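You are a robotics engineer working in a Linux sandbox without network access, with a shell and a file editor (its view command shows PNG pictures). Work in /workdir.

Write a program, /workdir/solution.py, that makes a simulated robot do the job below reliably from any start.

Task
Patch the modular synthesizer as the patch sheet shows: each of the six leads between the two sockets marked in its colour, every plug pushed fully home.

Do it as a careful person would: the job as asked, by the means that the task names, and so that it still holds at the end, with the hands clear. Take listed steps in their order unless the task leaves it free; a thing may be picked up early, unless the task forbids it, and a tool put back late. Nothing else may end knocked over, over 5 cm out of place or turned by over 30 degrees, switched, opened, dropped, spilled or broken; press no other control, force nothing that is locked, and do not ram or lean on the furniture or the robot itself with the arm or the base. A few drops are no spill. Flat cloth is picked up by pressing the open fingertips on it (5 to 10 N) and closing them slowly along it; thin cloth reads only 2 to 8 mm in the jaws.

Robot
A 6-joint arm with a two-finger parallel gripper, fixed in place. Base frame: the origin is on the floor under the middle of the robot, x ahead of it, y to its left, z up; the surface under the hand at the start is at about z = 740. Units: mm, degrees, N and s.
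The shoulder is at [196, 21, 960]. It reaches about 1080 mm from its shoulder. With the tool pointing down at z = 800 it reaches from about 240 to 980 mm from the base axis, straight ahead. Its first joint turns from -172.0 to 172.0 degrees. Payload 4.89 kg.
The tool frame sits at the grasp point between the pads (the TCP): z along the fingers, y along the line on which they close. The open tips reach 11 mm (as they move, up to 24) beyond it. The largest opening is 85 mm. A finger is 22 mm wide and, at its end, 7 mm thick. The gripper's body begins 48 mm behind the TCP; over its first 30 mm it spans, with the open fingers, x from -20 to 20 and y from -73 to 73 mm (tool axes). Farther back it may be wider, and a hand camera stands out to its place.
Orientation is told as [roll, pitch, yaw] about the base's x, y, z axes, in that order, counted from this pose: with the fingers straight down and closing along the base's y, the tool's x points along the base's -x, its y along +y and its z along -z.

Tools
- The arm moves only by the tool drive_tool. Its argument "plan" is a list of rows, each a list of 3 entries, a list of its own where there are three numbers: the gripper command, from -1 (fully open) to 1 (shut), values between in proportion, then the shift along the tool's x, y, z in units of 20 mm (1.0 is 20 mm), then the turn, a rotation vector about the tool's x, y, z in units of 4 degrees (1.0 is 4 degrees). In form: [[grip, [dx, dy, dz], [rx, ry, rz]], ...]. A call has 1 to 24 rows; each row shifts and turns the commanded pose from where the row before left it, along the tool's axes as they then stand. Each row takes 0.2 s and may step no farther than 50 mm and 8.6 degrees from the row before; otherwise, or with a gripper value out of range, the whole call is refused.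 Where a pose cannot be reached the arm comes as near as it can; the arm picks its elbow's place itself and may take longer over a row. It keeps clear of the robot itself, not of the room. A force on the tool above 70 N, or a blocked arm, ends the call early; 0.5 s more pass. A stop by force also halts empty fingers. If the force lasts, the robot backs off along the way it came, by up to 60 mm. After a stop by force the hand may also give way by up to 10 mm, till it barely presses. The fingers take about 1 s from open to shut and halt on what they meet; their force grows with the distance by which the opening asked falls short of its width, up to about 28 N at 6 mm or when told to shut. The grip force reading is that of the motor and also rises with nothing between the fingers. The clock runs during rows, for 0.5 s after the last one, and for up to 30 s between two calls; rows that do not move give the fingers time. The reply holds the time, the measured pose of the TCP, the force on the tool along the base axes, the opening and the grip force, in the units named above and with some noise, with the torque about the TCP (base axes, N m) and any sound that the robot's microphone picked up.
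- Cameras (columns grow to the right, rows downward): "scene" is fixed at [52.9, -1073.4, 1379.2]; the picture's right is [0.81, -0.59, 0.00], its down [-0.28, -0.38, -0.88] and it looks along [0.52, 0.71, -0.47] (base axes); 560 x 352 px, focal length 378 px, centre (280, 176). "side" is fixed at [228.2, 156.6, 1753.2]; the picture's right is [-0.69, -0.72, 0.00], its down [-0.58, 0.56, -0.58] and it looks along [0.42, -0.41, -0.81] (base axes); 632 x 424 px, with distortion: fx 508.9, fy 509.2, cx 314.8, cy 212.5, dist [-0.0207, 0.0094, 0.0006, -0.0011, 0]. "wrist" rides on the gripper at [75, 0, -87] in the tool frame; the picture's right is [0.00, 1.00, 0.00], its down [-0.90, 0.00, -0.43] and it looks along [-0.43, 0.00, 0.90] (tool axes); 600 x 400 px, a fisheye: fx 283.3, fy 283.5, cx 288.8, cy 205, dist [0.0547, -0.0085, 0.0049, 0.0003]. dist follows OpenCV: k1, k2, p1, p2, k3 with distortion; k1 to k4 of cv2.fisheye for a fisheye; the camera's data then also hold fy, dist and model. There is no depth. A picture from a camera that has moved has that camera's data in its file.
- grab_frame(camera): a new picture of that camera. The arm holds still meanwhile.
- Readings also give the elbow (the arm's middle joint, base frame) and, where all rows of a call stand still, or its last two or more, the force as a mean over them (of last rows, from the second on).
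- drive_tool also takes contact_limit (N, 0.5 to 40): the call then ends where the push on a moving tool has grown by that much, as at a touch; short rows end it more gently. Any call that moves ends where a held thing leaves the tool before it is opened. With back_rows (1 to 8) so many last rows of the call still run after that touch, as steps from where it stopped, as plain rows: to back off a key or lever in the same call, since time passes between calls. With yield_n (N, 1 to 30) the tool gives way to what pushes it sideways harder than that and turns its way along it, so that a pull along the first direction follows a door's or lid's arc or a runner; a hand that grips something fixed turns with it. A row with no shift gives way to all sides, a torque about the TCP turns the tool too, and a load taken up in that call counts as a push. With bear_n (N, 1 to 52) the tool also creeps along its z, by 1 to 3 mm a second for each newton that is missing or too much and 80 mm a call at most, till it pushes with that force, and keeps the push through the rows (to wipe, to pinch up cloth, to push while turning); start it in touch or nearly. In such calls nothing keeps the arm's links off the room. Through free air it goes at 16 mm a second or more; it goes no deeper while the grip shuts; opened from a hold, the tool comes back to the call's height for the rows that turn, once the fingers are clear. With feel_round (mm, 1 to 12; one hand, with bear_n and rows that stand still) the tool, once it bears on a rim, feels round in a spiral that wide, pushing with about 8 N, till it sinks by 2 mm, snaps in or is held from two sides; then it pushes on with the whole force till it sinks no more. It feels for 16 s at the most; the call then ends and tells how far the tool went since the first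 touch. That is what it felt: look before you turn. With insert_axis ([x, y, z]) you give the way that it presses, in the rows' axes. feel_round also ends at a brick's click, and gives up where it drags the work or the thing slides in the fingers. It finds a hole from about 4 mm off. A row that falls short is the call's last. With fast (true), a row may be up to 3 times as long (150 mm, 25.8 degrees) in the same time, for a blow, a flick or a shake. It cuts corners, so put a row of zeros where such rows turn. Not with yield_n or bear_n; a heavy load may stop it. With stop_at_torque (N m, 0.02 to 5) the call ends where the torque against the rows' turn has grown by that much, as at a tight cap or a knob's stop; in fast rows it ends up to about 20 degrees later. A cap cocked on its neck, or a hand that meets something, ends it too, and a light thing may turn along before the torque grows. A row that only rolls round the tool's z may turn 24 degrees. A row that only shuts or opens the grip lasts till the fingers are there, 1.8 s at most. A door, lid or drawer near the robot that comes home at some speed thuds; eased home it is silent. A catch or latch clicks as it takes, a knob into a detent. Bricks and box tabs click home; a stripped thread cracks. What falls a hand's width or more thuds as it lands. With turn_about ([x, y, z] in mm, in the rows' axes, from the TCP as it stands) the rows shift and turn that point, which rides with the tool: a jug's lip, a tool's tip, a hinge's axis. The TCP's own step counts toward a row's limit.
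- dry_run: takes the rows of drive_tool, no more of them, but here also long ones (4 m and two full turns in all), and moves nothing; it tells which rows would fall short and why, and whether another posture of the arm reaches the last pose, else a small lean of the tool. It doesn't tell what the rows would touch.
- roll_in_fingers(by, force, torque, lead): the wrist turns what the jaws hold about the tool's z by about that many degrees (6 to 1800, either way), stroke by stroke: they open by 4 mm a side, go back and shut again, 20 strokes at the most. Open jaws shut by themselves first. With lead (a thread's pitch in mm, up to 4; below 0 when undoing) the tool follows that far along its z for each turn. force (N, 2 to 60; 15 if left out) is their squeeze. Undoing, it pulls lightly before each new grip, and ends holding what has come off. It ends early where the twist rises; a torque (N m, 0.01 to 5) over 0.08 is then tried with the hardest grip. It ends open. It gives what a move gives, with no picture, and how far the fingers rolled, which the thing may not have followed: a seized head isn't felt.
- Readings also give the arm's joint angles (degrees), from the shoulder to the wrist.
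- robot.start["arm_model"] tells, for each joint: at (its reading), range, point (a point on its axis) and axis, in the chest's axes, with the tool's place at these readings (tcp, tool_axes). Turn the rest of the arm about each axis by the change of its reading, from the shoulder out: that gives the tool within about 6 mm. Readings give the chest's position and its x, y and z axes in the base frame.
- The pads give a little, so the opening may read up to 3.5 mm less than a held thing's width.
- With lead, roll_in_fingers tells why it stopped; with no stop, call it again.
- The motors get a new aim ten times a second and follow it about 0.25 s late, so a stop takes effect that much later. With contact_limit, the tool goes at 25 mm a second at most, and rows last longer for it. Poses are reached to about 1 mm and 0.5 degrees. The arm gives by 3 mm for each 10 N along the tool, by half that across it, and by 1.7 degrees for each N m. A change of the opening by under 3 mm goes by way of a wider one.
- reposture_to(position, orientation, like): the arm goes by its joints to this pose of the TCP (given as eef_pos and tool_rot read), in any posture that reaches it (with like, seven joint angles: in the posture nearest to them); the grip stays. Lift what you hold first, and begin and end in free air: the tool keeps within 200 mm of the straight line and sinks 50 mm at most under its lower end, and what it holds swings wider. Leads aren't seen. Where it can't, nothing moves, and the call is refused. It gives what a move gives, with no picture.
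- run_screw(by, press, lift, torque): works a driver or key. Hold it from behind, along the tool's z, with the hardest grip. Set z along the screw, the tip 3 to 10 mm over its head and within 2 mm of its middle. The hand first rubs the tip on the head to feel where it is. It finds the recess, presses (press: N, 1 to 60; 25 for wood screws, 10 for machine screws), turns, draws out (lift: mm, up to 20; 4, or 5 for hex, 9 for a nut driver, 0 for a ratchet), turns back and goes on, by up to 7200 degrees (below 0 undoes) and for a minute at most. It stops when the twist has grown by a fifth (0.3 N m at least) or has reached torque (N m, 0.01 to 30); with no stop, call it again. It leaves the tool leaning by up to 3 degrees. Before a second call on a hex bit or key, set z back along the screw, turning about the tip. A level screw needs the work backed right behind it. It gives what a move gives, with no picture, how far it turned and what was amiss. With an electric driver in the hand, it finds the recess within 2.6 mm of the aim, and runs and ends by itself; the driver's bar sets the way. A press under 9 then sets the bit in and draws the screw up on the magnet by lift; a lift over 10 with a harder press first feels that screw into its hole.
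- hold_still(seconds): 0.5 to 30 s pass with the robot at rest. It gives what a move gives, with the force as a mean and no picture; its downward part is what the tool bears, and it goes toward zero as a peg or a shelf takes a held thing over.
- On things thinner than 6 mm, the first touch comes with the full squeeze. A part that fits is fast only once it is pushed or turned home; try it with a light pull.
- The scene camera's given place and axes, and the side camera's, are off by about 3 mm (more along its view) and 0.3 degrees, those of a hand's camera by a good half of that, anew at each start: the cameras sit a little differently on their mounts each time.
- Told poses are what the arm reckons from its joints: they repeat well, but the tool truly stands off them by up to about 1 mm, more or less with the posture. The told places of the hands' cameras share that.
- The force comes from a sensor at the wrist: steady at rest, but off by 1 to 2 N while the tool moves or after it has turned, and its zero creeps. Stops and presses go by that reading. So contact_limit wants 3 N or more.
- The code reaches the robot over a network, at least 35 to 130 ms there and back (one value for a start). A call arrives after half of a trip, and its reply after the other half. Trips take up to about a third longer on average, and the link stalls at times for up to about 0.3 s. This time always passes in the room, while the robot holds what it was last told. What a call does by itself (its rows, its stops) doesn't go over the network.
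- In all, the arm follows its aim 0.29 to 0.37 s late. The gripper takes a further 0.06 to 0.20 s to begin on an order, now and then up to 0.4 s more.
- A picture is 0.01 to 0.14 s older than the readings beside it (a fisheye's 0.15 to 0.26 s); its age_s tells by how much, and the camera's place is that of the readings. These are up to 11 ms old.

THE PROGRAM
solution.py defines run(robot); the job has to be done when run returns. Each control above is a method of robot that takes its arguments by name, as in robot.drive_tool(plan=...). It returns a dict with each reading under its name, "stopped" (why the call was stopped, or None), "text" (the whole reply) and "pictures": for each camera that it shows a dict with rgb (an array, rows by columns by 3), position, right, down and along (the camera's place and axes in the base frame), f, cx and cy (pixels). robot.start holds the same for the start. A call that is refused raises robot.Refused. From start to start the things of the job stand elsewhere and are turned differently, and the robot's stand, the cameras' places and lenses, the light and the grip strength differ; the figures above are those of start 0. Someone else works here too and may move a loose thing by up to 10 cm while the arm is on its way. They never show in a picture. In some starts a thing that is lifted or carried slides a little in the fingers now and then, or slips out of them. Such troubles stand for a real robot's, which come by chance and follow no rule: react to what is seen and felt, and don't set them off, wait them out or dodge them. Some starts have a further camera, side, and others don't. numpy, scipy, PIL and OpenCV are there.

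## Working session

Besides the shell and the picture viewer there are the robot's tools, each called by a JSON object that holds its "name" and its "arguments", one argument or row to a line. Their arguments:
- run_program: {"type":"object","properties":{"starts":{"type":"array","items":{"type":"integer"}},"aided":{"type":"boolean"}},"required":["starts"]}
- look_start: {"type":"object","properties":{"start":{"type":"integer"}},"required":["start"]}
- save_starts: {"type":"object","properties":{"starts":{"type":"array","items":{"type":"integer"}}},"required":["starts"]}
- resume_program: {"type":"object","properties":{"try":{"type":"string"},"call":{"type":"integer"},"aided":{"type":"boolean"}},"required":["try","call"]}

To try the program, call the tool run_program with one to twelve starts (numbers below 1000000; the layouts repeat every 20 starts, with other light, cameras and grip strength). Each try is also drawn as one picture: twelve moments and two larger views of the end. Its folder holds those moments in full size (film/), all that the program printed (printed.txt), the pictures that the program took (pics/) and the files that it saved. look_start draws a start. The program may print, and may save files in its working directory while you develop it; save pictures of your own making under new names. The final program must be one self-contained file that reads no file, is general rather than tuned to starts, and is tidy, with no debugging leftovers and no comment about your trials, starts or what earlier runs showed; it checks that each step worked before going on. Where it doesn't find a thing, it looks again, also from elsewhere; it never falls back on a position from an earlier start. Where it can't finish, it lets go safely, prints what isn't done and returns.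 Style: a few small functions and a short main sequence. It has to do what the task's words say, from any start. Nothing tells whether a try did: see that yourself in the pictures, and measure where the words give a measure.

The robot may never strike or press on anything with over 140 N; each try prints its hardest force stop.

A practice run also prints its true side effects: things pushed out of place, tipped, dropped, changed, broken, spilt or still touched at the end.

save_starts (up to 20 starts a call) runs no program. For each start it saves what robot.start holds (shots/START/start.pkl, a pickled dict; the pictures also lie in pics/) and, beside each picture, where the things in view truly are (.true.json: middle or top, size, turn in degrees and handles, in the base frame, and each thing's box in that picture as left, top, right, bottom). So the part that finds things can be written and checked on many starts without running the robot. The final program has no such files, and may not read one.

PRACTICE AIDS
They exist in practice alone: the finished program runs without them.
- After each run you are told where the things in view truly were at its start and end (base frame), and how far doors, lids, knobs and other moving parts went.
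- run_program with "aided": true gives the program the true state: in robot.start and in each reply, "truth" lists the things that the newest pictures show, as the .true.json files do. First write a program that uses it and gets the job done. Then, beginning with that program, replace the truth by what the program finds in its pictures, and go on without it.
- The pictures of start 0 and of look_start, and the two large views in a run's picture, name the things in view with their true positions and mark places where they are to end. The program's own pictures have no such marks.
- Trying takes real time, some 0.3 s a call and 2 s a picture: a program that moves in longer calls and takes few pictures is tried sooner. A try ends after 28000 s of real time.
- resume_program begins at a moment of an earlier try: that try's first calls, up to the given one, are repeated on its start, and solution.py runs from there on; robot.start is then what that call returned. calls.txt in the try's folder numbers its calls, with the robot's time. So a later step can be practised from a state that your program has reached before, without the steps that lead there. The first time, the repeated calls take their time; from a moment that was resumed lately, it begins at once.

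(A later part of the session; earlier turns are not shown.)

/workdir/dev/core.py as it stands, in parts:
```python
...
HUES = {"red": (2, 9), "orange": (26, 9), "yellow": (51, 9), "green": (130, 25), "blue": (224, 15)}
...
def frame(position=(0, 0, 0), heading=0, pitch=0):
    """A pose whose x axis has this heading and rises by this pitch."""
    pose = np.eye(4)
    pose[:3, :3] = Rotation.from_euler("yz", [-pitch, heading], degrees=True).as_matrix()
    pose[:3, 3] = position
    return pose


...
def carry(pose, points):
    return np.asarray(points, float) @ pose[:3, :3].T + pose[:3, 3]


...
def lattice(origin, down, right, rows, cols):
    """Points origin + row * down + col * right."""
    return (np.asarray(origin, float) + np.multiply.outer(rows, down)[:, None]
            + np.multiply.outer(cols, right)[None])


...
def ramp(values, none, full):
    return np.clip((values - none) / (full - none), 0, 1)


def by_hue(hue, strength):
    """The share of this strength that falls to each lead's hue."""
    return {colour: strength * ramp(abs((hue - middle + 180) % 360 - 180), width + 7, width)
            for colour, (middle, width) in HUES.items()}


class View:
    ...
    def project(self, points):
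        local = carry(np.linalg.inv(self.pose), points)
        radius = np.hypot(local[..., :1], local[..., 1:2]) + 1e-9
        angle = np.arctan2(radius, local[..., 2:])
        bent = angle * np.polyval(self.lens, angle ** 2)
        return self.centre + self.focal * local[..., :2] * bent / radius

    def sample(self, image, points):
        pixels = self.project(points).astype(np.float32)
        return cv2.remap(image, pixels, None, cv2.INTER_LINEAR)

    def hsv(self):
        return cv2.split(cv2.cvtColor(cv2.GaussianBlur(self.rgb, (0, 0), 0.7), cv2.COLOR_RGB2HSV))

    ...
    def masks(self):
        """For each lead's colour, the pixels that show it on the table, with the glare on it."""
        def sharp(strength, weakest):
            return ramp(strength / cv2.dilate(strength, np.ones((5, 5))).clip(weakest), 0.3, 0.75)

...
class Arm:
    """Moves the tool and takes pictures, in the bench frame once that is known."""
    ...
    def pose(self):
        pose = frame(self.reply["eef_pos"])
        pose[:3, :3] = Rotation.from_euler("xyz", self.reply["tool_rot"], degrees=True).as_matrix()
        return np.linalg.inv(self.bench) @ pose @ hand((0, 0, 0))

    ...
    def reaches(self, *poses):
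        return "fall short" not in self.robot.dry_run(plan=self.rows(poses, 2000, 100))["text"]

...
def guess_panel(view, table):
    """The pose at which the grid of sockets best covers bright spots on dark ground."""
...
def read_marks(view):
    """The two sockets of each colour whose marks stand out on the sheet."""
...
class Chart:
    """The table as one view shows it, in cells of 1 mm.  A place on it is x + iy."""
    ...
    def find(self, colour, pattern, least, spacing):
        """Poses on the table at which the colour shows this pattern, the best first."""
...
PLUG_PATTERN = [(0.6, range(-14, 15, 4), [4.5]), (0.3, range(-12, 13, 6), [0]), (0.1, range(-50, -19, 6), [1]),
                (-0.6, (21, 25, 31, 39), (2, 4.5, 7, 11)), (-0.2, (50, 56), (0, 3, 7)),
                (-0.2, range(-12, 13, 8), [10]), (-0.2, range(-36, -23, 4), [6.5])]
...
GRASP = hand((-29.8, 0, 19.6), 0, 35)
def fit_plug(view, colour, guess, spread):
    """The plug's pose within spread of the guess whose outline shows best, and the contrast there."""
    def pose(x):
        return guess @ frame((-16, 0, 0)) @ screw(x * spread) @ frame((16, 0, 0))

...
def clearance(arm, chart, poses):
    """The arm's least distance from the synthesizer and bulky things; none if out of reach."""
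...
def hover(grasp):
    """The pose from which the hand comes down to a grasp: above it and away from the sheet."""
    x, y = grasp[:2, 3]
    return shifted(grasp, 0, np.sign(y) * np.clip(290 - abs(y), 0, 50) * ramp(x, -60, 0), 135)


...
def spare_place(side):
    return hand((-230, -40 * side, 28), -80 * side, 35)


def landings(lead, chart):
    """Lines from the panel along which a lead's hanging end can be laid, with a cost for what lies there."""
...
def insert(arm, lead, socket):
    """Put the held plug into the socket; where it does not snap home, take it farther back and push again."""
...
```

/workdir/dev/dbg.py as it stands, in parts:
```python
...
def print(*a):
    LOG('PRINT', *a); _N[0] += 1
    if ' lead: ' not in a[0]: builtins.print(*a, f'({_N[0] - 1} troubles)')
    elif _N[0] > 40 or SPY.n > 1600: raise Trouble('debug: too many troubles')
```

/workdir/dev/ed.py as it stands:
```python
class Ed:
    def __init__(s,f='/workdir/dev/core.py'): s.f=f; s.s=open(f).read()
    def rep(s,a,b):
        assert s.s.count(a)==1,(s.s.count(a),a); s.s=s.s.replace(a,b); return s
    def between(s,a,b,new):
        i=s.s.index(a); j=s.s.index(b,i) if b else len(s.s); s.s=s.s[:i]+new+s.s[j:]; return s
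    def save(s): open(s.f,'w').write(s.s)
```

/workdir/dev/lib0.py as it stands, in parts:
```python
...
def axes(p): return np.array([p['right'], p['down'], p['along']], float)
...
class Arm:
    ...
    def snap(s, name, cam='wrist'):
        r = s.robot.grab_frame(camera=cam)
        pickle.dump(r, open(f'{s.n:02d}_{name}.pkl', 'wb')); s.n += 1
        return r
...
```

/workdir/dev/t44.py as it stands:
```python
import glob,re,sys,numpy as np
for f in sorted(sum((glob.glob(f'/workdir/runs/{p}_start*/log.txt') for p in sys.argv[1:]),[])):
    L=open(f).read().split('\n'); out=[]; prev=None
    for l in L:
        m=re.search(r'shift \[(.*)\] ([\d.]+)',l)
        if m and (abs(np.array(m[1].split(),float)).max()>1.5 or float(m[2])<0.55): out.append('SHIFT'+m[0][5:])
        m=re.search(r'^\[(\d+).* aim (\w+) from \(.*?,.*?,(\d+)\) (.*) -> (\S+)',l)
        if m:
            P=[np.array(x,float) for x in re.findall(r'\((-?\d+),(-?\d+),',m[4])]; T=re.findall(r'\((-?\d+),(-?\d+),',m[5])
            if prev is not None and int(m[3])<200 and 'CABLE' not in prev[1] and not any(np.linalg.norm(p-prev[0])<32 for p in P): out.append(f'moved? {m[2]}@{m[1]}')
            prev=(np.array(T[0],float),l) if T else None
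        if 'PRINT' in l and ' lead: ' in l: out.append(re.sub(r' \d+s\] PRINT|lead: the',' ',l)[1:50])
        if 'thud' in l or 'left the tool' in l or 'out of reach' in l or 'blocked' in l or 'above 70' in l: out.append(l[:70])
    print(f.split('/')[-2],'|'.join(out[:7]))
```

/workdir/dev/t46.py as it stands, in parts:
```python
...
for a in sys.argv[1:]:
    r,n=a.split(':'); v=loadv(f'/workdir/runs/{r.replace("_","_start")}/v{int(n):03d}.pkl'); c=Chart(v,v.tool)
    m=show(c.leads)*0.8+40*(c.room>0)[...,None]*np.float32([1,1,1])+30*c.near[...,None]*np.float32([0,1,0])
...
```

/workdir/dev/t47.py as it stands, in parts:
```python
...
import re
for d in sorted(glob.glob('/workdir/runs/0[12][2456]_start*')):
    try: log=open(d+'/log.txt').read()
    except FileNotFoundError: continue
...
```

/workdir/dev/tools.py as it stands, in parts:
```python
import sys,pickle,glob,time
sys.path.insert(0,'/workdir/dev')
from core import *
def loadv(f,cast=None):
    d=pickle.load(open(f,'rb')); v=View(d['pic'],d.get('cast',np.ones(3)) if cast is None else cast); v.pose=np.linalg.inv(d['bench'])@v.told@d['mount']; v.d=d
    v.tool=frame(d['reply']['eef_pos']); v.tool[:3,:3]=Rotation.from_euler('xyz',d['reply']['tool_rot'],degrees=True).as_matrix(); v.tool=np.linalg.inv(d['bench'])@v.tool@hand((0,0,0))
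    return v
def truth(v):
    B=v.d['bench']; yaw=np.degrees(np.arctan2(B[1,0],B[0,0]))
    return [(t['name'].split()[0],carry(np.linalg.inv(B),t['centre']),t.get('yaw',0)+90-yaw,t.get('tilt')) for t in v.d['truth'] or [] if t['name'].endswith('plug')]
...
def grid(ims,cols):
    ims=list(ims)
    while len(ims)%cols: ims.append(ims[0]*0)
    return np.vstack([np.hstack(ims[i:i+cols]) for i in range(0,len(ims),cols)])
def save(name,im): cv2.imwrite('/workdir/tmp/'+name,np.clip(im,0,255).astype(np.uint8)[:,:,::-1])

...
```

```bash
cd /workdir && cat > dev/t48.py <<'E'
from tools import *
ims=[]
for a in sys.argv[1:]:
    r,n,x,y=a.split(':'); v=loadv(f'/workdir/runs/{r.replace("_","_start")}/v{int(n):03d}.pkl'); M=v.masks(); c=Chart(v,v.tool); c.scores=[]
    F=c.find('orange',PLUG_PATTERN,0.5,15); print(a,np.round(c.scores,2)[:3])
    u,w=np.int32(v.project([float(x),float(y),5])); sl=np.s_[max(0,w-45):max(0,w-45)+90,u-45:u+45]; h,s,val=v.hsv()
    for im in (v.rgb,)+tuple(np.dstack([m*255]*3) for m in (M['orange'],M['yellow'],M['white'],s)): ims.append(cv2.resize(np.float32(im[sl]),(225,225),interpolation=cv2.INTER_NEAREST))
    print(' h',h[w,u-9:u+10:2].round(),'s',s[w,u-9:u+10:2].round(2),'v',val[w,u-9:u+10:2].round(), v.d['cast'].round(2))
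save('a.png',grid(ims,5))
E
python3 dev/t48.py 024_20:97:-246:-110 024_20:162:-230:-200 024_226:147:-102:216
```

```text
024_20:97:-246:-110 []
 h [20. 26. 32. 38. 49. 60. 60. 59. 48. 36.] s [0.12 0.4  0.48 0.34 0.19 0.05 0.01 0.1  0.22 0.33] v [196. 216. 232. 235. 235. 243. 247. 240. 235. 230.] [1.09 1.04 0.87]
024_20:162:-230:-200 [0.51]
 h [59. 60. 58. 56. 52. 47. 45. 40. 35. 28.] s [0.11 0.12 0.12 0.14 0.17 0.2  0.24 0.28 0.33 0.44] v [242. 241. 241. 238. 236. 236. 235. 233. 231. 219.] [1.09 1.04 0.87]
024_226:147:-102:216 [0.68 0.55]
 h [22. 19. 22. 27. 31. 34. 38. 46. 56. 41.] s [0.12 0.4  0.68 0.8  0.72 0.61 0.5  0.32 0.26 0.4 ] v [116. 149. 223. 246. 250. 250. 249. 250. 250. 249.] [1.02 1.03 0.95]
```

View /workdir/tmp/a.png

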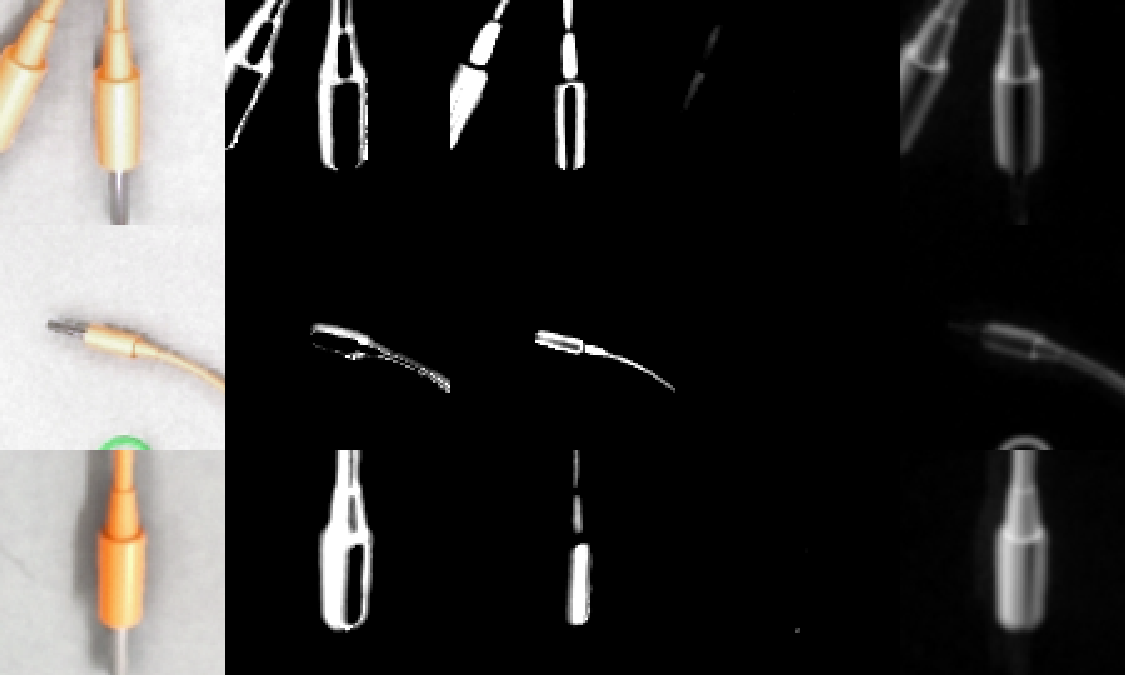

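```bash
cd /workdir && python3 - <<'E'
import sys; sys.path.insert(0,'dev')
from ed import Ed
Ed().rep('''        masks = by_hue(hue, sharp(vivid, 0.45))
''','''        masks = by_hue(hue, sharp(vivid, 0.45))
        bleached = masks["yellow"] * self.clipped * ramp(cv2.GaussianBlur(masks["orange"], (0, 0), 4), 0.03, 0.08)
        masks.update(orange=(masks["orange"] + bleached).clip(0, 1), yellow=masks["yellow"] - bleached)
''').rep('''        if clearance(arm, chart, [*way[1:], far_plug]) > 15 and arm.reaches(*way, far_plug):
''','''        berth = spare_place(np.sign(heading))
        if (clearance(arm, chart, [*way[1:], far_plug]) > 15
                and arm.reaches(*way, far_plug) and arm.reaches(*way, hover(berth), berth)):
''').rep('''    lead.side, lead.tries = np.sign(heading), []
    lead.landings.append(heading)
    arm.berth = spare_place(lead.side)
''','''    lead.side, lead.tries, arm.berth = np.sign(heading), [], berth
    lead.landings.append(heading)
''').save()
E
cat > dev/t49.py <<'E'
# compare plug scores old/new on logged aim pictures
from tools import *
import re, core_v6 as old
for r in sys.argv[1:]:
    d='/workdir/runs/'+r.replace('_','_start'); fs=sorted(int(f.split('/v')[-1][:-4]) for f in glob.glob(d+'/v*.pkl')); out=[]; same=0
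    for m in list(re.finditer(r'\[(\d+) \d+s\] aim (orange|yellow)',open(d+'/log.txt').read()))[:40]:
        n=max(k for k in fs if k<=int(m[1])); v=loadv(f'{d}/v{n:03d}.pkl'); S=[]
        for V in (old.View,View):
            v.__class__=V; c=Chart(v,v.tool); c.scores=[]; c.find(m[2],PLUG_PATTERN,0.6,15); S.append(np.r_[c.scores,0,0,0][:3].round(2))
        if abs(S[0]-S[1]).max()>0.03: out.append(f'{n}{m[2][0]} {S[0]}>{S[1]}')
        else: same+=1
    print(r,same,'; '.join(out))
E
python3 dev/t49.py 024_20 024_226 024_211 024_229 024_228 016_20 016_31
```

```text
024_20 20 68o [0.7  0.63 0.  ]>[0.89 0.89 0.  ]; 70o [0. 0. 0.]>[0.97 0.95 0.68]; 97o [0. 0. 0.]>[0.99 0.87 0.61]; 160o [0.65 0.62 0.  ]>[0.99 0.   0.  ]; 162o [0. 0. 0.]>[0.89 0.   0.  ]
024_226 11 66o [0.8  0.78 0.6 ]>[0.94 0.93 0.65]; 68o [0.76 0.63 0.  ]>[1.   0.98 0.67]; 91o [0.61 0.   0.  ]>[0.98 0.62 0.  ]; 93o [0. 0. 0.]>[0.98 0.6  0.  ]; 119o [0.97 0.61 0.  ]>[0.99 0.   0.  ]; 147o [0.68 0.   0.  ]>[1.   0.65 0.  ]
024_211 22 124o [0.64 0.   0.  ]>[0.96 0.66 0.64]; 155o [0. 0. 0.]>[0.96 0.   0.  ]; 157o [0.65 0.   0.  ]>[0.97 0.61 0.  ]; 190o [0.65 0.65 0.  ]>[0.95 0.66 0.65]; 221o [0. 0. 0.]>[0.99 0.   0.  ]; 223o [0.67 0.   0.  ]>[0.97 0.66 0.  ]; 227o [0.64 0.   0.  ]>[0.99 0.   0.  ]; 253o [0.74 0.61 0.  ]>[0.97 0.61 0.  ]; 255o [0.81 0.   0.  ]>[0.97 0.   0.  ]; 257o [0.73 0.   0.  ]>[0.97 0.61 0.  ]
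024_229 10 
024_228 14 
016_20 27 71o [0. 0. 0.]>[0.83 0.78 0.  ]; 73o [0.67 0.   0.  ]>[0.87 0.72 0.  ]; 180y [0.99 0.62 0.61]>[0.99 0.67 0.62]; 182y [0.95 0.71 0.  ]>[0.74 0.64 0.  ]; 206y [1.   0.96 0.  ]>[1. 0. 0.]; 208y [0.76 0.7  0.66]>[0.71 0.7  0.  ]; 339y [0.98 0.89 0.61]>[0.98 0.93 0.63]; 341y [0.89 0.85 0.63]>[0.89 0.89 0.69]; 343y [0.85 0.62 0.  ]>[0.91 0.63 0.  ]; 373y [0.98 0.62 0.  ]>[0.98 0.7  0.62]; 396y [0.96 0.89 0.61]>[0.96 0.81 0.61]; 920y [0.99 0.97 0.64]>[0.99 0.81 0.64]; 922y [0.97 0.88 0.77]>[0.97 0.84 0.77]
016_31 10 
```

```bash
cd /workdir && python3 - <<'E'
import sys; sys.path.insert(0,'dev')
from ed import Ed
e=Ed()
e.between('def by_hue','class View','')
e.between('''        bleached =''','''        lit =''','')
e.rep('''masks = by_hue(''','''masks = self.by_hue(''').rep('''**by_hue(''','''**self.by_hue(''')
e.rep('''    def tints(self):''','''    def by_hue(self, hue, strength):
        """The share of this strength that falls to each lead's hue.  Clipping turns orange to yellow."""
        shares = {colour: strength * ramp(abs((hue - middle + 180) % 360 - 180), width + 7, width)
                  for colour, (middle, width) in HUES.items()}
        bleached = shares["yellow"] * self.clipped * ramp(blur(shares["orange"], 4), 0.03, 0.08)
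        return {**shares, "orange": shares["orange"] + bleached, "yellow": shares["yellow"] - bleached}

    def tints(self):''')
e.rep('''class View''','''def blur(image, sigma):
    return cv2.GaussianBlur(image, (0, 0), sigma)


class View''')
e.rep("cv2.GaussianBlur(self.rgb, (0, 0), 0.7)","blur(self.rgb, 0.7)").rep("cv2.GaussianBlur(mask * lit, (0, 0), 3)","blur(mask * lit, 3)")
e.rep("cv2.GaussianBlur(view.rgb.min(2), (0, 0), 1.3)","blur(view.rgb.min(2), 1.3)")
e.rep('''    blur = max(1.0, np.linalg.norm(view.pose[:3, 3]) / 200)
    ring = cv2.GaussianBlur(np.float32((radius > 3.7) & (radius < 8)), (0, 0), blur)
''','''    ring = blur(np.float32((radius > 3.7) & (radius < 8)), max(1.0, np.linalg.norm(view.pose[:3, 3]) / 200))
''')
e.between('''    face = lattice((0, 0, 0)''','''    return patch - cv2.blur''','''    heights, places = np.arange(25, 200, step), np.arange(-half_width, half_width, step)
    face = carry(frame((*shift[:2], 0), shift[2]), lattice((0, 0, 0), (0, 0, 1), (0, 1, 0), heights, places))
    patch = view.sample(view.rgb, face)
    patch = blur(np.log(patch.clip(10, 3 * np.median(patch) + 10)), 1)
''')
e.save()
E
cat > dev/t50.py <<'E'
# old/new fit_plug on logged close-ups and in-hand pictures (orange, yellow)
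from tools import *
import re, core_v6 as old
for r in sys.argv[1:]:
    d='/workdir/runs/'+r.replace('_','_start'); fs=sorted(int(f.split('/v')[-1][:-4]) for f in glob.glob(d+'/v*.pkl')); out=[]; same=0
    for m in list(re.finditer(r'\[(\d+) \d+s\] (held|aim) (orange|yellow) (tip|from \S+,1\d\d\))',open(d+'/log.txt').read()))[:30]:
        n=max(k for k in fs if k<=int(m[1])); v=loadv(f'{d}/v{n:03d}.pkl'); S=[]
        if m[2]=='aim':
            F=Chart(v,v.tool).find(m[3],PLUG_PATTERN,0.73,15)
            if not F: continue
            g,sp=F[0]@frame((13,0,6.5)),(12,4,0,0,0,8)
        else: g,sp=v.tool@np.linalg.inv(GRASP),(0,3,8,0,20,2)
        for V in (old.View,View):
            v.__class__=V; P,c=fit_plug(v,m[3],g,sp); S.append(np.r_[carry(np.linalg.inv(g)@P,(30,0,0))-(30,0,0),c*10])
        if abs(S[0]-S[1]).max()>0.4: out.append(f'{n}{m[2][0]}{m[3][0]} {S[0].round(1)}>{S[1].round(1)}')
        else: same+=1
    print(r,same,'; '.join(out))
E
python3 dev/t50.py 024_20 024_226 024_211; python3 - <<'E'
import sys; sys.path.insert(0,'/workdir/dev')
from tools import *
for n in (182,206):
    v=loadv(f'/workdir/runs/016_start20/v{n}.pkl'); print([(t[0],t[1].round()) for t in truth(v) if t[0] in('yellow','orange')], [P[:2,3] for P in Chart(v,v.tool).find('yellow',PLUG_PATTERN,0.7,15)])
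bad=0;N=0
for d in sorted(glob.glob('/workdir/runs/0[12][2456]_start*')):
    for f in sorted(glob.glob(d+'/v01*.pkl')):
        v=loadv(f)
        if v.tool[2,3]>450 and v.tool[2,3]<490:
            N+=1
            if read_marks(v)!=dict(red={0,1}, green={2,3}, white={4,8}, blue={5,13}, yellow={6,7}, orange={9,12}): print(f,read_marks(v))
print(N)
E
```

```text
024_20 13 70ao [1.9 1.2 0.  4.6]>[1.7 1.2 0.  5. ]; 97ao [0.2 1.2 0.  4.6]>[0.2 1.  0.  5.1]
024_226 8 68ao [-0.6  1.3  0.   7.9]>[-0.7  0.6  0.   7.5]; 93ao [ 1.3 -0.6  0.   6.6]>[ 0.3 -0.4  0.   7.3]; 147ao [-1.2  0.1  0.   7.9]>[-1.4 -0.7  0.   7.1]
024_211 12 257ao [-1.7  1.   0.   7.5]>[-1.8  0.4  0.   7.3]
[('yellow', array([-167., -114.,    7.])), ('yellow', array([-170.,  210.,    7.]))] [array([-174., -108.])]
[('yellow', array([-167., -129.,    7.])), ('yellow', array([-85., -57.,   7.]))] [array([-176., -124.])]
/workdir/runs/022_start203/v012.pkl {'white': {8, 4}, 'red': {0, 1}, 'green': {2, 3}}
/workdir/runs/022_start203/v014.pkl {'white': {8, 4}, 'red': {0, 1}, 'green': {2, 3}}
/workdir/runs/022_start203/v016.pkl {'white': {8, 4}, 'red': {0, 1}, 'green': {2, 3}}
/workdir/runs/026_start203/v012.pkl {'white': {8, 4}, 'red': {0, 1}, 'green': {2, 3}}
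/workdir/runs/026_start203/v014.pkl {'white': {8, 4}, 'red': {0, 1}, 'green': {2, 3}}
/workdir/runs/026_start203/v016.pkl {'white': {8, 4}, 'red': {0, 1}, 'green': {2, 3}}
49
```

```bash
cd /workdir && python3 - <<'E'
import sys; sys.path.insert(0,'dev')
from ed import Ed
e=Ed()
e.between('"""Patch the modular','from collections','''"""Patch the modular synthesizer as its patch sheet shows.

The hand's camera finds the panel, reads the sheet and charts the leads on the table.
Each lead is lifted by one plug till it hangs free, its far plug is set down on clear
table, and the two plugs are pushed in till they snap.  A last look checks all sockets.

Work is planned in the bench frame: origin on the table under the middle of the
panel, x into the panel, y to the left, z up.  Units are mm, degrees and N.
"""
''')
e.rep('''SOCKETS = np.array(''','''# The sockets row by row from the top left, and the leads' hues as (middle, half width).
SOCKETS = np.array(''')
e.rep('''MARKS = carry(''','''# The sockets as drawn on the sheet that leans on top of the cabinet.
MARKS = carry(''')
e.rep('''SYNTHESIZER = np.array(''','''# Boxes round the cabinet, its knobs and plugs, and the sheet; and round the gripper, in tool axes.
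SYNTHESIZER = np.array(''')
e.rep('''FINGER = np.concatenate(''','''# Spheres round the fingers, the gripper's body and the camera, in tool axes.
FINGER = np.concatenate(''')
e.rep('''# A plug's frame sits where the pin leaves the barrel, with x along the pin.
''','''# A plug's outline and the tool's pose on it.  Its frame sits where the pin leaves the barrel, x along the pin.
''')
e.rep("guess_panel(view, 740)","guess_panel(view, TABLE_HEIGHT)").rep('''

class Trouble''','''TABLE_HEIGHT = 740


class Trouble''')
e.save()
E
cat > dev/final.sh <<'E'
#!/bin/bash
grep -v 'DEBUG' /workdir/dev/core.py > /workdir/solution.py
E
chmod +x dev/final.sh; sed -n 14,32p dev/core.py; awk 'length>110{print FILENAME": "FNR": "length}' dev/core.py; cp dev/core.py dev/core_v7.py
cat dev/core.py dev/dbg.py > solution.py; python3 -c "import solution"; rm -f log.txt
```

```text
import numpy as np
from scipy.optimize import differential_evolution, least_squares, minimize
from scipy.spatial import ConvexHull
from scipy.spatial.transform import Rotation

# The sockets row by row from the top left, and the leads' hues as (middle, half width).
SOCKETS = np.array([[0, 112 - 56 * col, 122 - 37 * row]
                    for row in range(3) for col in range(5)], float)
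HUES = {"red": (2, 9), "orange": (26, 9), "yellow": (51, 9), "green": (130, 25), "blue": (224, 15)}
TABLE_HEIGHT = 740


class Trouble(Exception):
    """A step did not work."""


# ---------------------------------------------------------------- geometry

def frame(position=(0, 0, 0), heading=0, pitch=0):
dev/core.py: 165: 112
dev/core.py: 455: 111
dev/core.py: 466: 111
```

{"name": "run_program", "arguments": {
  "starts": [300,301,302,303,304,305,306,307,308,309,310,311],
  "aided": false
}}

```text
start 300: the program ran to its end; ended at 1039 s after 449 calls; force stops 0; side effects: none; picture: runs/028_start300/film.png
truly, at the start (base frame, mm): red patch lead middle [684.0, -678.0, 743.0]; red plug middle [769.0, -584.0, 746.0], turned -51.0 degrees; red plug middle [794.0, -615.0, 746.0], turned -51.0 degrees; blue patch lead middle [565.0, -110.0, 743.0]; blue plug middle [690.0, -90.0, 746.0], turned -90.0 degrees; blue plug middle [690.0, -130.0, 746.0], turned -90.0 degrees; yellow patch lead middle [718.0, -30.0, 747.0]; yellow plug middle [832.0, 22.0, 746.0], turned -75.0 degrees; yellow plug middle [843.0, -17.0, 746.0], turned -75.0 degrees; green patch lead middle [548.0, -525.0, 743.0]; green plug middle [669.0, -492.0, 746.0], turned -84.0 degrees; green plug middle [673.0, -532.0, 746.0], turned -84.0 degrees; white patch lead middle [540.0, -4.0, 743.0]; white plug middle [666.0, -2.0, 746.0], turned -98.0 degrees; white plug middle [660.0, -42.0, 746.0], turned -98.0 degrees; orange patch lead middle [515.0, -708.0, 743.0]
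truly, at the end (base frame, mm): red patch lead middle [512.0, -244.0, 815.0]; red plug middle [611.0, -204.0, 862.0], turned -86.0 degrees; red plug middle [615.0, -260.0, 862.0], turned 93.0 degrees; blue patch lead middle [525.0, -293.0, 785.0]; blue plug middle [611.0, -204.0, 825.0], turned -86.0 degrees; blue plug middle [622.0, -371.0, 788.0], turned 94.0 degrees; yellow patch lead middle [509.0, -285.0, 794.0]; yellow plug middle [614.0, -260.0, 825.0], turned 94.0 degrees; yellow plug middle [618.0, -316.0, 825.0], turned 93.0 degrees; green patch lead middle [515.0, -351.0, 819.0]; green plug middle [618.0, -316.0, 862.0], turned -86.0 degrees; green plug middle [622.0, -372.0, 862.0], turned -86.0 degrees; white patch lead middle [526.0, -414.0, 803.0]; white plug middle [622.0, -372.0, 825.0], turned 94.0 degrees; white plug middle [625.0, -427.0, 862.0], turned -86.0 degrees; orange patch lead middle [533.0, -399.0, 781.0]
All six leads are patched. (0 troubles)

start 301: the program ran to its end; ended at 1111 s after 461 calls; force stops 0; side effects: none; picture: runs/028_start301/film.png
truly, at the start (base frame, mm): red patch lead middle [878.0, -373.0, 743.0]; red plug middle [990.0, -315.0, 746.0], turned -71.0 degrees; red plug middle [1003.0, -352.0, 746.0], turned -71.0 degrees; blue patch lead middle [798.0, 98.0, 743.0]; blue plug middle [924.0, 117.0, 746.0], turned -91.0 degrees; blue plug middle [923.0, 77.0, 746.0], turned -90.0 degrees; yellow patch lead middle [656.0, 245.0, 743.0]; yellow plug middle [779.0, 274.0, 746.0], turned -86.0 degrees; yellow plug middle [782.0, 234.0, 746.0], turned -86.0 degrees; green patch lead middle [729.0, -336.0, 743.0]; green plug middle [850.0, -300.0, 746.0], turned -82.0 degrees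; green plug middle [855.0, -340.0, 746.0], turned -82.0 degrees; white patch lead middle [917.0, 137.0, 743.0]; white plug middle [1022.0, 175.0, 746.0], turned -58.0 degrees; white plug middle [1043.0, 142.0, 746.0], turned -58.0 degrees; orange patch lead middle [763.0, -456.0, 743.0]
truly, at the end (base frame, mm): red patch lead middle [687.0, -32.0, 811.0]; red plug middle [781.0, 0.0, 862.0], turned -87.0 degrees; red plug middle [784.0, -56.0, 862.0], turned -87.0 degrees; blue patch lead middle [687.0, -80.0, 781.0]; blue plug middle [781.0, 0.0, 825.0], turned 93.0 degrees; blue plug middle [789.0, -167.0, 788.0], turned 92.0 degrees; yellow patch lead middle [677.0, -92.0, 786.0]; yellow plug middle [787.0, -112.0, 825.0], turned -87.0 degrees; yellow plug middle [784.0, -56.0, 825.0], turned -87.0 degrees; green patch lead middle [689.0, -136.0, 817.0]; green plug middle [786.0, -112.0, 862.0], turned 93.0 degrees; green plug middle [789.0, -168.0, 862.0], turned -87.0 degrees; white patch lead middle [683.0, -183.0, 816.0]; white plug middle [789.0, -168.0, 825.0], turned 84.0 degrees; white plug middle [792.0, -223.0, 862.0], turned -87.0 degrees; orange patch lead middle [686.0, -181.0, 776.0]
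All six leads are patched. (0 troubles)

start 302: the program ran to its end; ended at 930 s after 410 calls; force stops 0; side effects: none; picture: runs/028_start302/film.png
truly, at the start (base frame, mm): red patch lead middle [542.0, -341.0, 743.0]; red plug middle [666.0, -321.0, 746.0], turned -90.0 degrees; red plug middle [667.0, -361.0, 746.0], turned -90.0 degrees; blue patch lead middle [565.0, 140.0, 743.0]; blue plug middle [690.0, 160.0, 746.0], turned -90.0 degrees; blue plug middle [690.0, 120.0, 746.0], turned -90.0 degrees; yellow patch lead middle [655.0, 314.0, 743.0]; yellow plug middle [778.0, 342.0, 746.0], turned -86.0 degrees; yellow plug middle [781.0, 302.0, 746.0], turned -86.0 degrees; green patch lead middle [710.0, -303.0, 743.0]; white patch lead middle [675.0, 208.0, 743.0]; white plug middle [795.0, 249.0, 746.0], turned -80.0 degrees; white plug middle [801.0, 210.0, 746.0], turned -80.0 degrees; orange patch lead middle [666.0, -526.0, 743.0]; orange plug middle [760.0, -442.0, 746.0], turned -57.0 degrees; orange plug middle [781.0, -475.0, 746.0], turned -57.0 degrees
truly, at the end (base frame, mm): red patch lead middle [527.0, 13.0, 815.0]; red plug middle [624.0, 56.0, 862.0], turned -89.0 degrees; red plug middle [625.0, 0.0, 862.0], turned 92.0 degrees; blue patch lead middle [534.0, -29.0, 784.0]; blue plug middle [624.0, 56.0, 825.0], turned -89.0 degrees; blue plug middle [627.0, -112.0, 788.0], turned 91.0 degrees; yellow patch lead middle [517.0, -37.0, 792.0]; yellow plug middle [625.0, 0.0, 825.0], turned -89.0 degrees; yellow plug middle [626.0, -56.0, 825.0], turned 91.0 degrees; green patch lead middle [534.0, -68.0, 814.0]; green plug middle [626.0, -56.0, 862.0], turned 91.0 degrees; green plug middle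 [628.0, -112.0, 862.0], turned -89.0 degrees; white patch lead middle [519.0, -158.0, 815.0]; white plug middle [629.0, -168.0, 862.0], turned -89.0 degrees; white plug middle [628.0, -112.0, 825.0], turned -89.0 degrees; orange patch lead middle [523.0, -121.0, 778.0]
All six leads are patched. (0 troubles)

start 303: the program ran to its end; ended at 21 s after 16 calls; force stops 0; side effects: none; picture: runs/028_start303/film.png
truly, at the start (base frame, mm): red patch lead middle [694.0, -357.0, 743.0]; red plug middle [815.0, -319.0, 746.0], turned -82.0 degrees; red plug middle [820.0, -358.0, 746.0], turned -82.0 degrees; blue patch lead middle [539.0, 158.0, 743.0]; blue plug middle [666.0, 162.0, 746.0], turned -97.0 degrees; blue plug middle [661.0, 122.0, 746.0], turned -97.0 degrees; yellow patch lead middle [466.0, 245.0, 743.0]; yellow plug middle [591.0, 263.0, 746.0], turned -91.0 degrees; yellow plug middle [590.0, 223.0, 746.0], turned -91.0 degrees; green patch lead middle [606.0, -265.0, 743.0]; green plug middle [730.0, -243.0, 746.0], turned -89.0 degrees; green plug middle [731.0, -283.0, 746.0], turned -89.0 degrees; white patch lead middle [714.0, 272.0, 743.0]; white plug middle [831.0, 224.0, 746.0], turned -121.0 degrees; white plug middle [810.0, 190.0, 746.0], turned -121.0 degrees; orange patch lead middle [585.0, -417.0, 743.0]
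truly, at the end (base frame, mm): red patch lead middle [694.0, -357.0, 743.0]; red plug middle [815.0, -319.0, 746.0], turned -82.0 degrees; red plug middle [820.0, -358.0, 746.0], turned -82.0 degrees; blue patch lead middle [539.0, 158.0, 743.0]; blue plug middle [666.0, 162.0, 746.0], turned -97.0 degrees; blue plug middle [661.0, 122.0, 746.0], turned -97.0 degrees; yellow patch lead middle [466.0, 245.0, 743.0]; yellow plug middle [591.0, 263.0, 746.0], turned -91.0 degrees; yellow plug middle [590.0, 223.0, 746.0], turned -91.0 degrees; green patch lead middle [606.0, -265.0, 743.0]; green plug middle [730.0, -243.0, 746.0], turned -89.0 degrees; green plug middle [731.0, -283.0, 746.0], turned -89.0 degrees; white patch lead middle [714.0, 272.0, 743.0]; white plug middle [831.0, 224.0, 746.0], turned -121.0 degrees; white plug middle [810.0, 190.0, 746.0], turned -121.0 degrees; orange patch lead middle [585.0, -417.0, 743.0]
The job is not done: the patch sheet could not be read. (0 troubles)

start 304: the program ran to its end; ended at 1039 s after 445 calls; force stops 0; side effects: none; picture: runs/028_start304/film.png
truly, at the start (base frame, mm): red patch lead middle [721.0, -399.0, 743.0]; red plug middle [848.0, -400.0, 746.0], turned -99.0 degrees; red plug middle [841.0, -439.0, 746.0], turned -99.0 degrees; blue patch lead middle [746.0, 44.0, 743.0]; blue plug middle [872.0, 36.0, 746.0], turned -102.0 degrees; blue plug middle [863.0, -3.0, 746.0], turned -102.0 degrees; yellow patch lead middle [739.0, 138.0, 743.0]; yellow plug middle [865.0, 146.0, 746.0], turned -95.0 degrees; yellow plug middle [862.0, 106.0, 746.0], turned -95.0 degrees; green patch lead middle [560.0, -423.0, 743.0]; green plug middle [684.0, -396.0, 747.0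], turned -88.0 degrees; green plug middle [684.0, -437.0, 746.0], turned -87.0 degrees; white patch lead middle [632.0, -19.0, 743.0]; white plug middle [757.0, 0.0, 746.0], turned -91.0 degrees; white plug middle [757.0, -40.0, 746.0], turned -91.0 degrees; orange patch lead middle [668.0, -555.0, 743.0]
truly, at the end (base frame, mm): red patch lead middle [567.0, -139.0, 817.0]; red plug middle [669.0, -157.0, 862.0], turned -92.0 degrees; red plug middle [670.0, -101.0, 862.0], turned -90.0 degrees; blue patch lead middle [569.0, -176.0, 784.0]; blue plug middle [670.0, -101.0, 825.0], turned 90.0 degrees; blue plug middle [668.0, -268.0, 788.0], turned 89.0 degrees; yellow patch lead middle [560.0, -190.0, 792.0]; yellow plug middle [670.0, -157.0, 825.0], turned -90.0 degrees; yellow plug middle [669.0, -212.0, 825.0], turned 89.0 degrees; green patch lead middle [574.0, -227.0, 814.0]; green plug middle [669.0, -213.0, 862.0], turned 90.0 degrees; green plug middle [668.0, -268.0, 862.0], turned -91.0 degrees; white patch lead middle [561.0, -299.0, 806.0]; white plug middle [667.0, -324.0, 862.0], turned -91.0 degrees; white plug middle [668.0, -269.0, 825.0], turned -91.0 degrees; orange patch lead middle [565.0, -278.0, 783.0]
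All six leads are patched. (0 troubles)

start 305: the program ran to its end; ended at 21 s after 16 calls; force stops 0; side effects: none; picture: runs/028_start305/film.png
truly, at the start (base frame, mm): red patch lead middle [691.0, -590.0, 743.0]; red plug middle [809.0, -545.0, 746.0], turned -78.0 degrees; red plug middle [818.0, -584.0, 746.0], turned -78.0 degrees; blue patch lead middle [570.0, -137.0, 745.0]; blue plug middle [693.0, -113.0, 746.0], turned 104.0 degrees; blue plug middle [691.0, -149.0, 748.0], turned 80.0 degrees; yellow patch lead middle [703.0, -18.0, 749.0]; yellow plug middle [823.0, -54.0, 746.0], turned -115.0 degrees; yellow plug middle [807.0, -91.0, 746.0], turned -115.0 degrees; green patch lead middle [588.0, -532.0, 743.0]; green plug middle [713.0, -513.0, 746.0], turned -90.0 degrees; green plug middle [713.0, -552.0, 746.0], turned -90.0 degrees; white patch lead middle [609.0, -49.0, 743.0]; white plug middle [722.0, 9.0, 746.0], turned -73.0 degrees; white plug middle [732.0, -30.0, 746.0], turned -72.0 degrees; orange patch lead middle [648.0, -702.0, 743.0]
truly, at the end (base frame, mm): red patch lead middle [691.0, -590.0, 743.0]; red plug middle [809.0, -545.0, 746.0], turned -78.0 degrees; red plug middle [818.0, -584.0, 746.0], turned -78.0 degrees; blue patch lead middle [570.0, -137.0, 745.0]; blue plug middle [693.0, -113.0, 746.0], turned 104.0 degrees; blue plug middle [691.0, -149.0, 748.0], turned 80.0 degrees; yellow patch lead middle [703.0, -18.0, 749.0]; yellow plug middle [823.0, -54.0, 746.0], turned -115.0 degrees; yellow plug middle [807.0, -91.0, 746.0], turned -115.0 degrees; green patch lead middle [588.0, -532.0, 743.0]; green plug middle [713.0, -513.0, 746.0], turned -90.0 degrees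; green plug middle [713.0, -552.0, 746.0], turned -90.0 degrees; white patch lead middle [609.0, -49.0, 743.0]; white plug middle [722.0, 9.0, 746.0], turned -73.0 degrees; white plug middle [732.0, -30.0, 746.0], turned -72.0 degrees; orange patch lead middle [648.0, -702.0, 743.0]
The job is not done: the patch sheet could not be read. (0 troubles)

start 306: the program ran to its end; ended at 934 s after 419 calls; force stops 0; side effects: none; picture: runs/028_start306/film.png
truly, at the start (base frame, mm): red patch lead middle [730.0, -305.0, 744.0]; red plug middle [853.0, -264.0, 746.0], turned -80.0 degrees; red plug middle [854.0, -310.0, 747.0], turned -79.0 degrees; blue patch lead middle [671.0, 60.0, 743.0]; blue plug middle [793.0, 94.0, 746.0], turned -83.0 degrees; blue plug middle [798.0, 54.0, 746.0], turned -83.0 degrees; yellow patch lead middle [898.0, 406.0, 745.0]; yellow plug middle [1017.0, 412.0, 748.0], turned 99.0 degrees; yellow plug middle [1019.0, 369.0, 746.0], turned 71.0 degrees; green patch lead middle [839.0, -310.0, 743.0]; green plug middle [944.0, -241.0, 746.0], turned -65.0 degrees; green plug middle [961.0, -278.0, 746.0], turned -67.0 degrees; white patch lead middle [909.0, 334.0, 743.0]; white plug middle [1033.0, 291.0, 746.0], turned -118.0 degrees; white plug middle [1003.0, 262.0, 746.0], turned -111.0 degrees; orange patch lead middle [772.0, -376.0, 743.0]
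truly, at the end (base frame, mm): red patch lead middle [767.0, 61.0, 815.0]; red plug middle [867.0, 99.0, 862.0], turned -90.0 degrees; red plug middle [867.0, 44.0, 862.0], turned 88.0 degrees; blue patch lead middle [773.0, 20.0, 776.0]; blue plug middle [867.0, -68.0, 788.0], turned -90.0 degrees; blue plug middle [867.0, 99.0, 825.0], turned -90.0 degrees; yellow patch lead middle [756.0, 12.0, 792.0]; yellow plug middle [867.0, -12.0, 825.0], turned 90.0 degrees; yellow plug middle [867.0, 44.0, 825.0], turned 90.0 degrees; green patch lead middle [771.0, -51.0, 815.0]; green plug middle [867.0, -13.0, 862.0], turned -90.0 degrees; green plug middle [867.0, -68.0, 862.0], turned 90.0 degrees; white patch lead middle [758.0, -111.0, 815.0]; white plug middle [867.0, -124.0, 862.0], turned -94.0 degrees; white plug middle [867.0, -68.0, 825.0], turned -90.0 degrees; orange patch lead middle [766.0, -80.0, 785.0]
All six leads are patched. (0 troubles)

start 307: the program ran to its end; ended at 880 s after 378 calls; force stops 0; side effects: none; picture: runs/028_start307/film.png
truly, at the start (base frame, mm): red patch lead middle [777.0, -446.0, 743.0]; blue patch lead middle [665.0, -9.0, 743.0]; blue plug middle [790.0, 10.0, 746.0], turned -90.0 degrees; blue plug middle [790.0, -30.0, 746.0], turned -90.0 degrees; yellow patch lead middle [748.0, 159.0, 743.0]; yellow plug middle [870.0, 193.0, 746.0], turned -83.0 degrees; yellow plug middle [875.0, 153.0, 746.0], turned -83.0 degrees; green patch lead middle [655.0, -437.0, 744.0]; green plug middle [777.0, -403.0, 746.0], turned -83.0 degrees; green plug middle [781.0, -444.0, 747.0], turned -84.0 degrees; white patch lead middle [740.0, 52.0, 743.0]; white plug middle [855.0, 102.0, 746.0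], turned -76.0 degrees; white plug middle [865.0, 64.0, 746.0], turned -76.0 degrees; orange patch lead middle [792.0, -630.0, 743.0]; orange plug middle [903.0, -570.0, 746.0], turned -71.0 degrees; orange plug middle [916.0, -608.0, 746.0], turned -71.0 degrees
truly, at the end (base frame, mm): red patch lead middle [615.0, -127.0, 821.0]; red plug middle [722.0, -150.0, 862.0], turned -89.0 degrees; red plug middle [721.0, -94.0, 862.0], turned -89.0 degrees; blue patch lead middle [632.0, -179.0, 784.0]; blue plug middle [721.0, -94.0, 825.0], turned -89.0 degrees; blue plug middle [724.0, -262.0, 788.0], turned 91.0 degrees; yellow patch lead middle [613.0, -181.0, 789.0]; yellow plug middle [723.0, -206.0, 825.0], turned -89.0 degrees; yellow plug middle [722.0, -150.0, 825.0], turned -89.0 degrees; green patch lead middle [626.0, -226.0, 816.0]; green plug middle [723.0, -206.0, 862.0], turned 91.0 degrees; green plug middle [724.0, -262.0, 862.0], turned -89.0 degrees; white patch lead middle [621.0, -299.0, 803.0]; white plug middle [726.0, -318.0, 862.0], turned -89.0 degrees; white plug middle [724.0, -262.0, 825.0], turned -89.0 degrees; orange patch lead middle [620.0, -271.0, 778.0]
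All six leads are patched. (0 troubles)

start 308: the program ran to its end; ended at 1044 s after 465 calls; force stops 0; side effects: none; picture: runs/028_start308/film.png
truly, at the start (base frame, mm): red patch lead middle [829.0, -431.0, 749.0]; blue patch lead middle [858.0, -34.0, 743.0]; blue plug middle [957.0, 43.0, 746.0], turned -59.0 degrees; blue plug middle [978.0, 8.0, 746.0], turned -59.0 degrees; yellow patch lead middle [686.0, 156.0, 743.0]; yellow plug middle [810.0, 179.0, 746.0], turned -88.0 degrees; yellow plug middle [811.0, 139.0, 746.0], turned -88.0 degrees; green patch lead middle [717.0, -435.0, 743.0]; green plug middle [843.0, -439.0, 746.0], turned -83.0 degrees; white patch lead middle [720.0, 30.0, 743.0]; white plug middle [840.0, 71.0, 746.0], turned -80.0 degrees; white plug middle [846.0, 31.0, 746.0], turned -80.0 degrees; orange patch lead middle [668.0, -607.0, 743.0]; orange plug middle [781.0, -560.0, 746.0], turned -68.0 degrees; orange plug middle [796.0, -597.0, 746.0], turned -68.0 degrees; patch sheet middle [876.0, -216.0, 1087.0], turned -91.0 degrees
truly, at the end (base frame, mm): red patch lead middle [675.0, -129.0, 810.0]; red plug middle [762.0, -103.0, 862.0], turned -91.0 degrees; red plug middle [761.0, -158.0, 862.0], turned -91.0 degrees; blue patch lead middle [677.0, -214.0, 781.0]; blue plug middle [759.0, -270.0, 788.0], turned -91.0 degrees; blue plug middle [762.0, -103.0, 825.0], turned -91.0 degrees; yellow patch lead middle [652.0, -187.0, 786.0]; yellow plug middle [760.0, -214.0, 825.0], turned -91.0 degrees; yellow plug middle [761.0, -159.0, 825.0], turned -91.0 degrees; green patch lead middle [659.0, -239.0, 817.0]; green plug middle [760.0, -215.0, 862.0], turned 89.0 degrees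; green plug middle [759.0, -270.0, 862.0], turned -91.0 degrees; white patch lead middle [660.0, -303.0, 804.0]; white plug middle [759.0, -271.0, 825.0], turned 89.0 degrees; white plug middle [758.0, -326.0, 862.0], turned -91.0 degrees; orange patch lead middle [656.0, -250.0, 786.0]
All six leads are patched. (2 troubles)

start 309: the program ran to its end; ended at 944 s after 414 calls; force stops 0; side effects: none; picture: runs/028_start309/film.png
truly, at the start (base frame, mm): red patch lead middle [590.0, -574.0, 743.0]; red plug middle [716.0, -566.0, 746.0], turned -96.0 degrees; red plug middle [712.0, -607.0, 747.0], turned -94.0 degrees; blue patch lead middle [572.0, -109.0, 743.0]; blue plug middle [698.0, -95.0, 746.0], turned -92.0 degrees; blue plug middle [696.0, -135.0, 746.0], turned -92.0 degrees; yellow patch lead middle [560.0, 109.0, 743.0]; yellow plug middle [685.0, 93.0, 746.0], turned -106.0 degrees; yellow plug middle [674.0, 55.0, 746.0], turned -106.0 degrees; green patch lead middle [569.0, -504.0, 743.0]; green plug middle [694.0, -491.0, 746.0], turned -93.0 degrees; green plug middle [692.0, -531.0, 746.0], turned -93.0 degrees; white patch lead middle [703.0, -25.0, 743.0]; white plug middle [828.0, -13.0, 746.0], turned -94.0 degrees; white plug middle [826.0, -53.0, 746.0], turned -94.0 degrees; orange patch lead middle [659.0, -638.0, 744.0]
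truly, at the end (base frame, mm): red patch lead middle [511.0, -236.0, 831.0]; red plug middle [620.0, -198.0, 862.0], turned 90.0 degrees; red plug middle [620.0, -254.0, 862.0], turned 90.0 degrees; blue patch lead middle [522.0, -277.0, 778.0]; blue plug middle [620.0, -366.0, 788.0], turned -90.0 degrees; blue plug middle [620.0, -198.0, 825.0], turned -90.0 degrees; yellow patch lead middle [510.0, -285.0, 789.0]; yellow plug middle [620.0, -310.0, 825.0], turned -90.0 degrees; yellow plug middle [620.0, -254.0, 825.0], turned -90.0 degrees; green patch lead middle [510.0, -338.0, 826.0]; green plug middle [620.0, -310.0, 862.0], turned -90.0 degrees; green plug middle [620.0, -366.0, 862.0], turned -90.0 degrees; white patch lead middle [510.0, -410.0, 818.0]; white plug middle [620.0, -366.0, 825.0], turned 90.0 degrees; white plug middle [620.0, -422.0, 862.0], turned 90.0 degrees; orange patch lead middle [518.0, -374.0, 775.0]
All six leads are patched. (0 troubles)

start 310: the program ran to its end; ended at 1065 s after 438 calls; force stops 0; side effects: none; picture: runs/028_start310/film.png
truly, at the start (base frame, mm): red patch lead middle [743.0, -404.0, 745.0]; red plug middle [870.0, -403.0, 746.0], turned -106.0 degrees; red plug middle [859.0, -441.0, 746.0], turned -106.0 degrees; blue patch lead middle [616.0, -3.0, 743.0]; blue plug middle [742.0, 9.0, 746.0], turned -94.0 degrees; blue plug middle [740.0, -31.0, 746.0], turned -94.0 degrees; yellow patch lead middle [753.0, 118.0, 743.0]; green patch lead middle [639.0, -462.0, 743.0]; green plug middle [760.0, -428.0, 746.0], turned -83.0 degrees; green plug middle [765.0, -468.0, 746.0], turned -83.0 degrees; white patch lead middle [562.0, 55.0, 743.0]; white plug middle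 [684.0, 89.0, 746.0], turned -84.0 degrees; white plug middle [688.0, 49.0, 746.0], turned -84.0 degrees; orange patch lead middle [754.0, -536.0, 743.0]; orange plug middle [873.0, -578.0, 746.0], turned -118.0 degrees; orange plug middle [854.0, -613.0, 746.0], turned -118.0 degrees
truly, at the end (base frame, mm): red patch lead middle [561.0, -127.0, 827.0]; red plug middle [667.0, -150.0, 862.0], turned -92.0 degrees; red plug middle [669.0, -94.0, 862.0], turned -92.0 degrees; blue patch lead middle [567.0, -170.0, 778.0]; blue plug middle [663.0, -262.0, 788.0], turned -92.0 degrees; blue plug middle [669.0, -94.0, 825.0], turned -91.0 degrees; yellow patch lead middle [557.0, -180.0, 791.0]; yellow plug middle [665.0, -206.0, 825.0], turned -92.0 degrees; yellow plug middle [667.0, -150.0, 825.0], turned -92.0 degrees; green patch lead middle [571.0, -222.0, 812.0]; green plug middle [665.0, -206.0, 862.0], turned 88.0 degrees; green plug middle [663.0, -262.0, 862.0], turned -92.0 degrees; white patch lead middle [565.0, -272.0, 805.0]; white plug middle [663.0, -262.0, 825.0], turned 88.0 degrees; white plug middle [661.0, -318.0, 862.0], turned -92.0 degrees; orange patch lead middle [558.0, -274.0, 782.0]
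All six leads are patched. (0 troubles)

start 311: the program ran to its end; ended at 932 s after 412 calls; force stops 0; side effects: none; picture: runs/028_start311/film.png
truly, at the start (base frame, mm): red patch lead middle [647.0, -494.0, 743.0]; red plug middle [770.0, -462.0, 746.0], turned -85.0 degrees; red plug middle [774.0, -502.0, 746.0], turned -85.0 degrees; blue patch lead middle [685.0, -21.0, 743.0]; yellow patch lead middle [737.0, 186.0, 743.0]; yellow plug middle [861.0, 206.0, 746.0], turned -90.0 degrees; yellow plug middle [862.0, 166.0, 746.0], turned -90.0 degrees; green patch lead middle [758.0, -384.0, 743.0]; green plug middle [882.0, -410.0, 746.0], turned -111.0 degrees; green plug middle [866.0, -447.0, 746.0], turned -112.0 degrees; white patch lead middle [705.0, 108.0, 743.0]; white plug middle [830.0, 123.0, 746.0], turned -92.0 degrees; white plug middle [828.0, 83.0, 746.0], turned -92.0 degrees; orange patch lead middle [754.0, -540.0, 743.0]; orange plug middle [881.0, -531.0, 746.0], turned -101.0 degrees; orange plug middle [874.0, -571.0, 746.0], turned -101.0 degrees
truly, at the end (base frame, mm): red patch lead middle [616.0, -145.0, 814.0]; red plug middle [712.0, -104.0, 862.0], turned -88.0 degrees; red plug middle [713.0, -160.0, 862.0], turned 92.0 degrees; blue patch lead middle [624.0, -190.0, 784.0]; blue plug middle [712.0, -104.0, 825.0], turned -88.0 degrees; blue plug middle [717.0, -271.0, 788.0], turned 91.0 degrees; yellow patch lead middle [605.0, -193.0, 789.0]; yellow plug middle [715.0, -215.0, 825.0], turned -89.0 degrees; yellow plug middle [714.0, -160.0, 825.0], turned -88.0 degrees; green patch lead middle [610.0, -251.0, 823.0]; green plug middle [715.0, -216.0, 862.0], turned 92.0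 degrees; green plug middle [717.0, -271.0, 862.0], turned -85.0 degrees; white patch lead middle [616.0, -305.0, 802.0]; white plug middle [716.0, -272.0, 825.0], turned 92.0 degrees; white plug middle [718.0, -327.0, 862.0], turned -89.0 degrees; orange patch lead middle [612.0, -279.0, 778.0]
All six leads are patched. (0 troubles)
```

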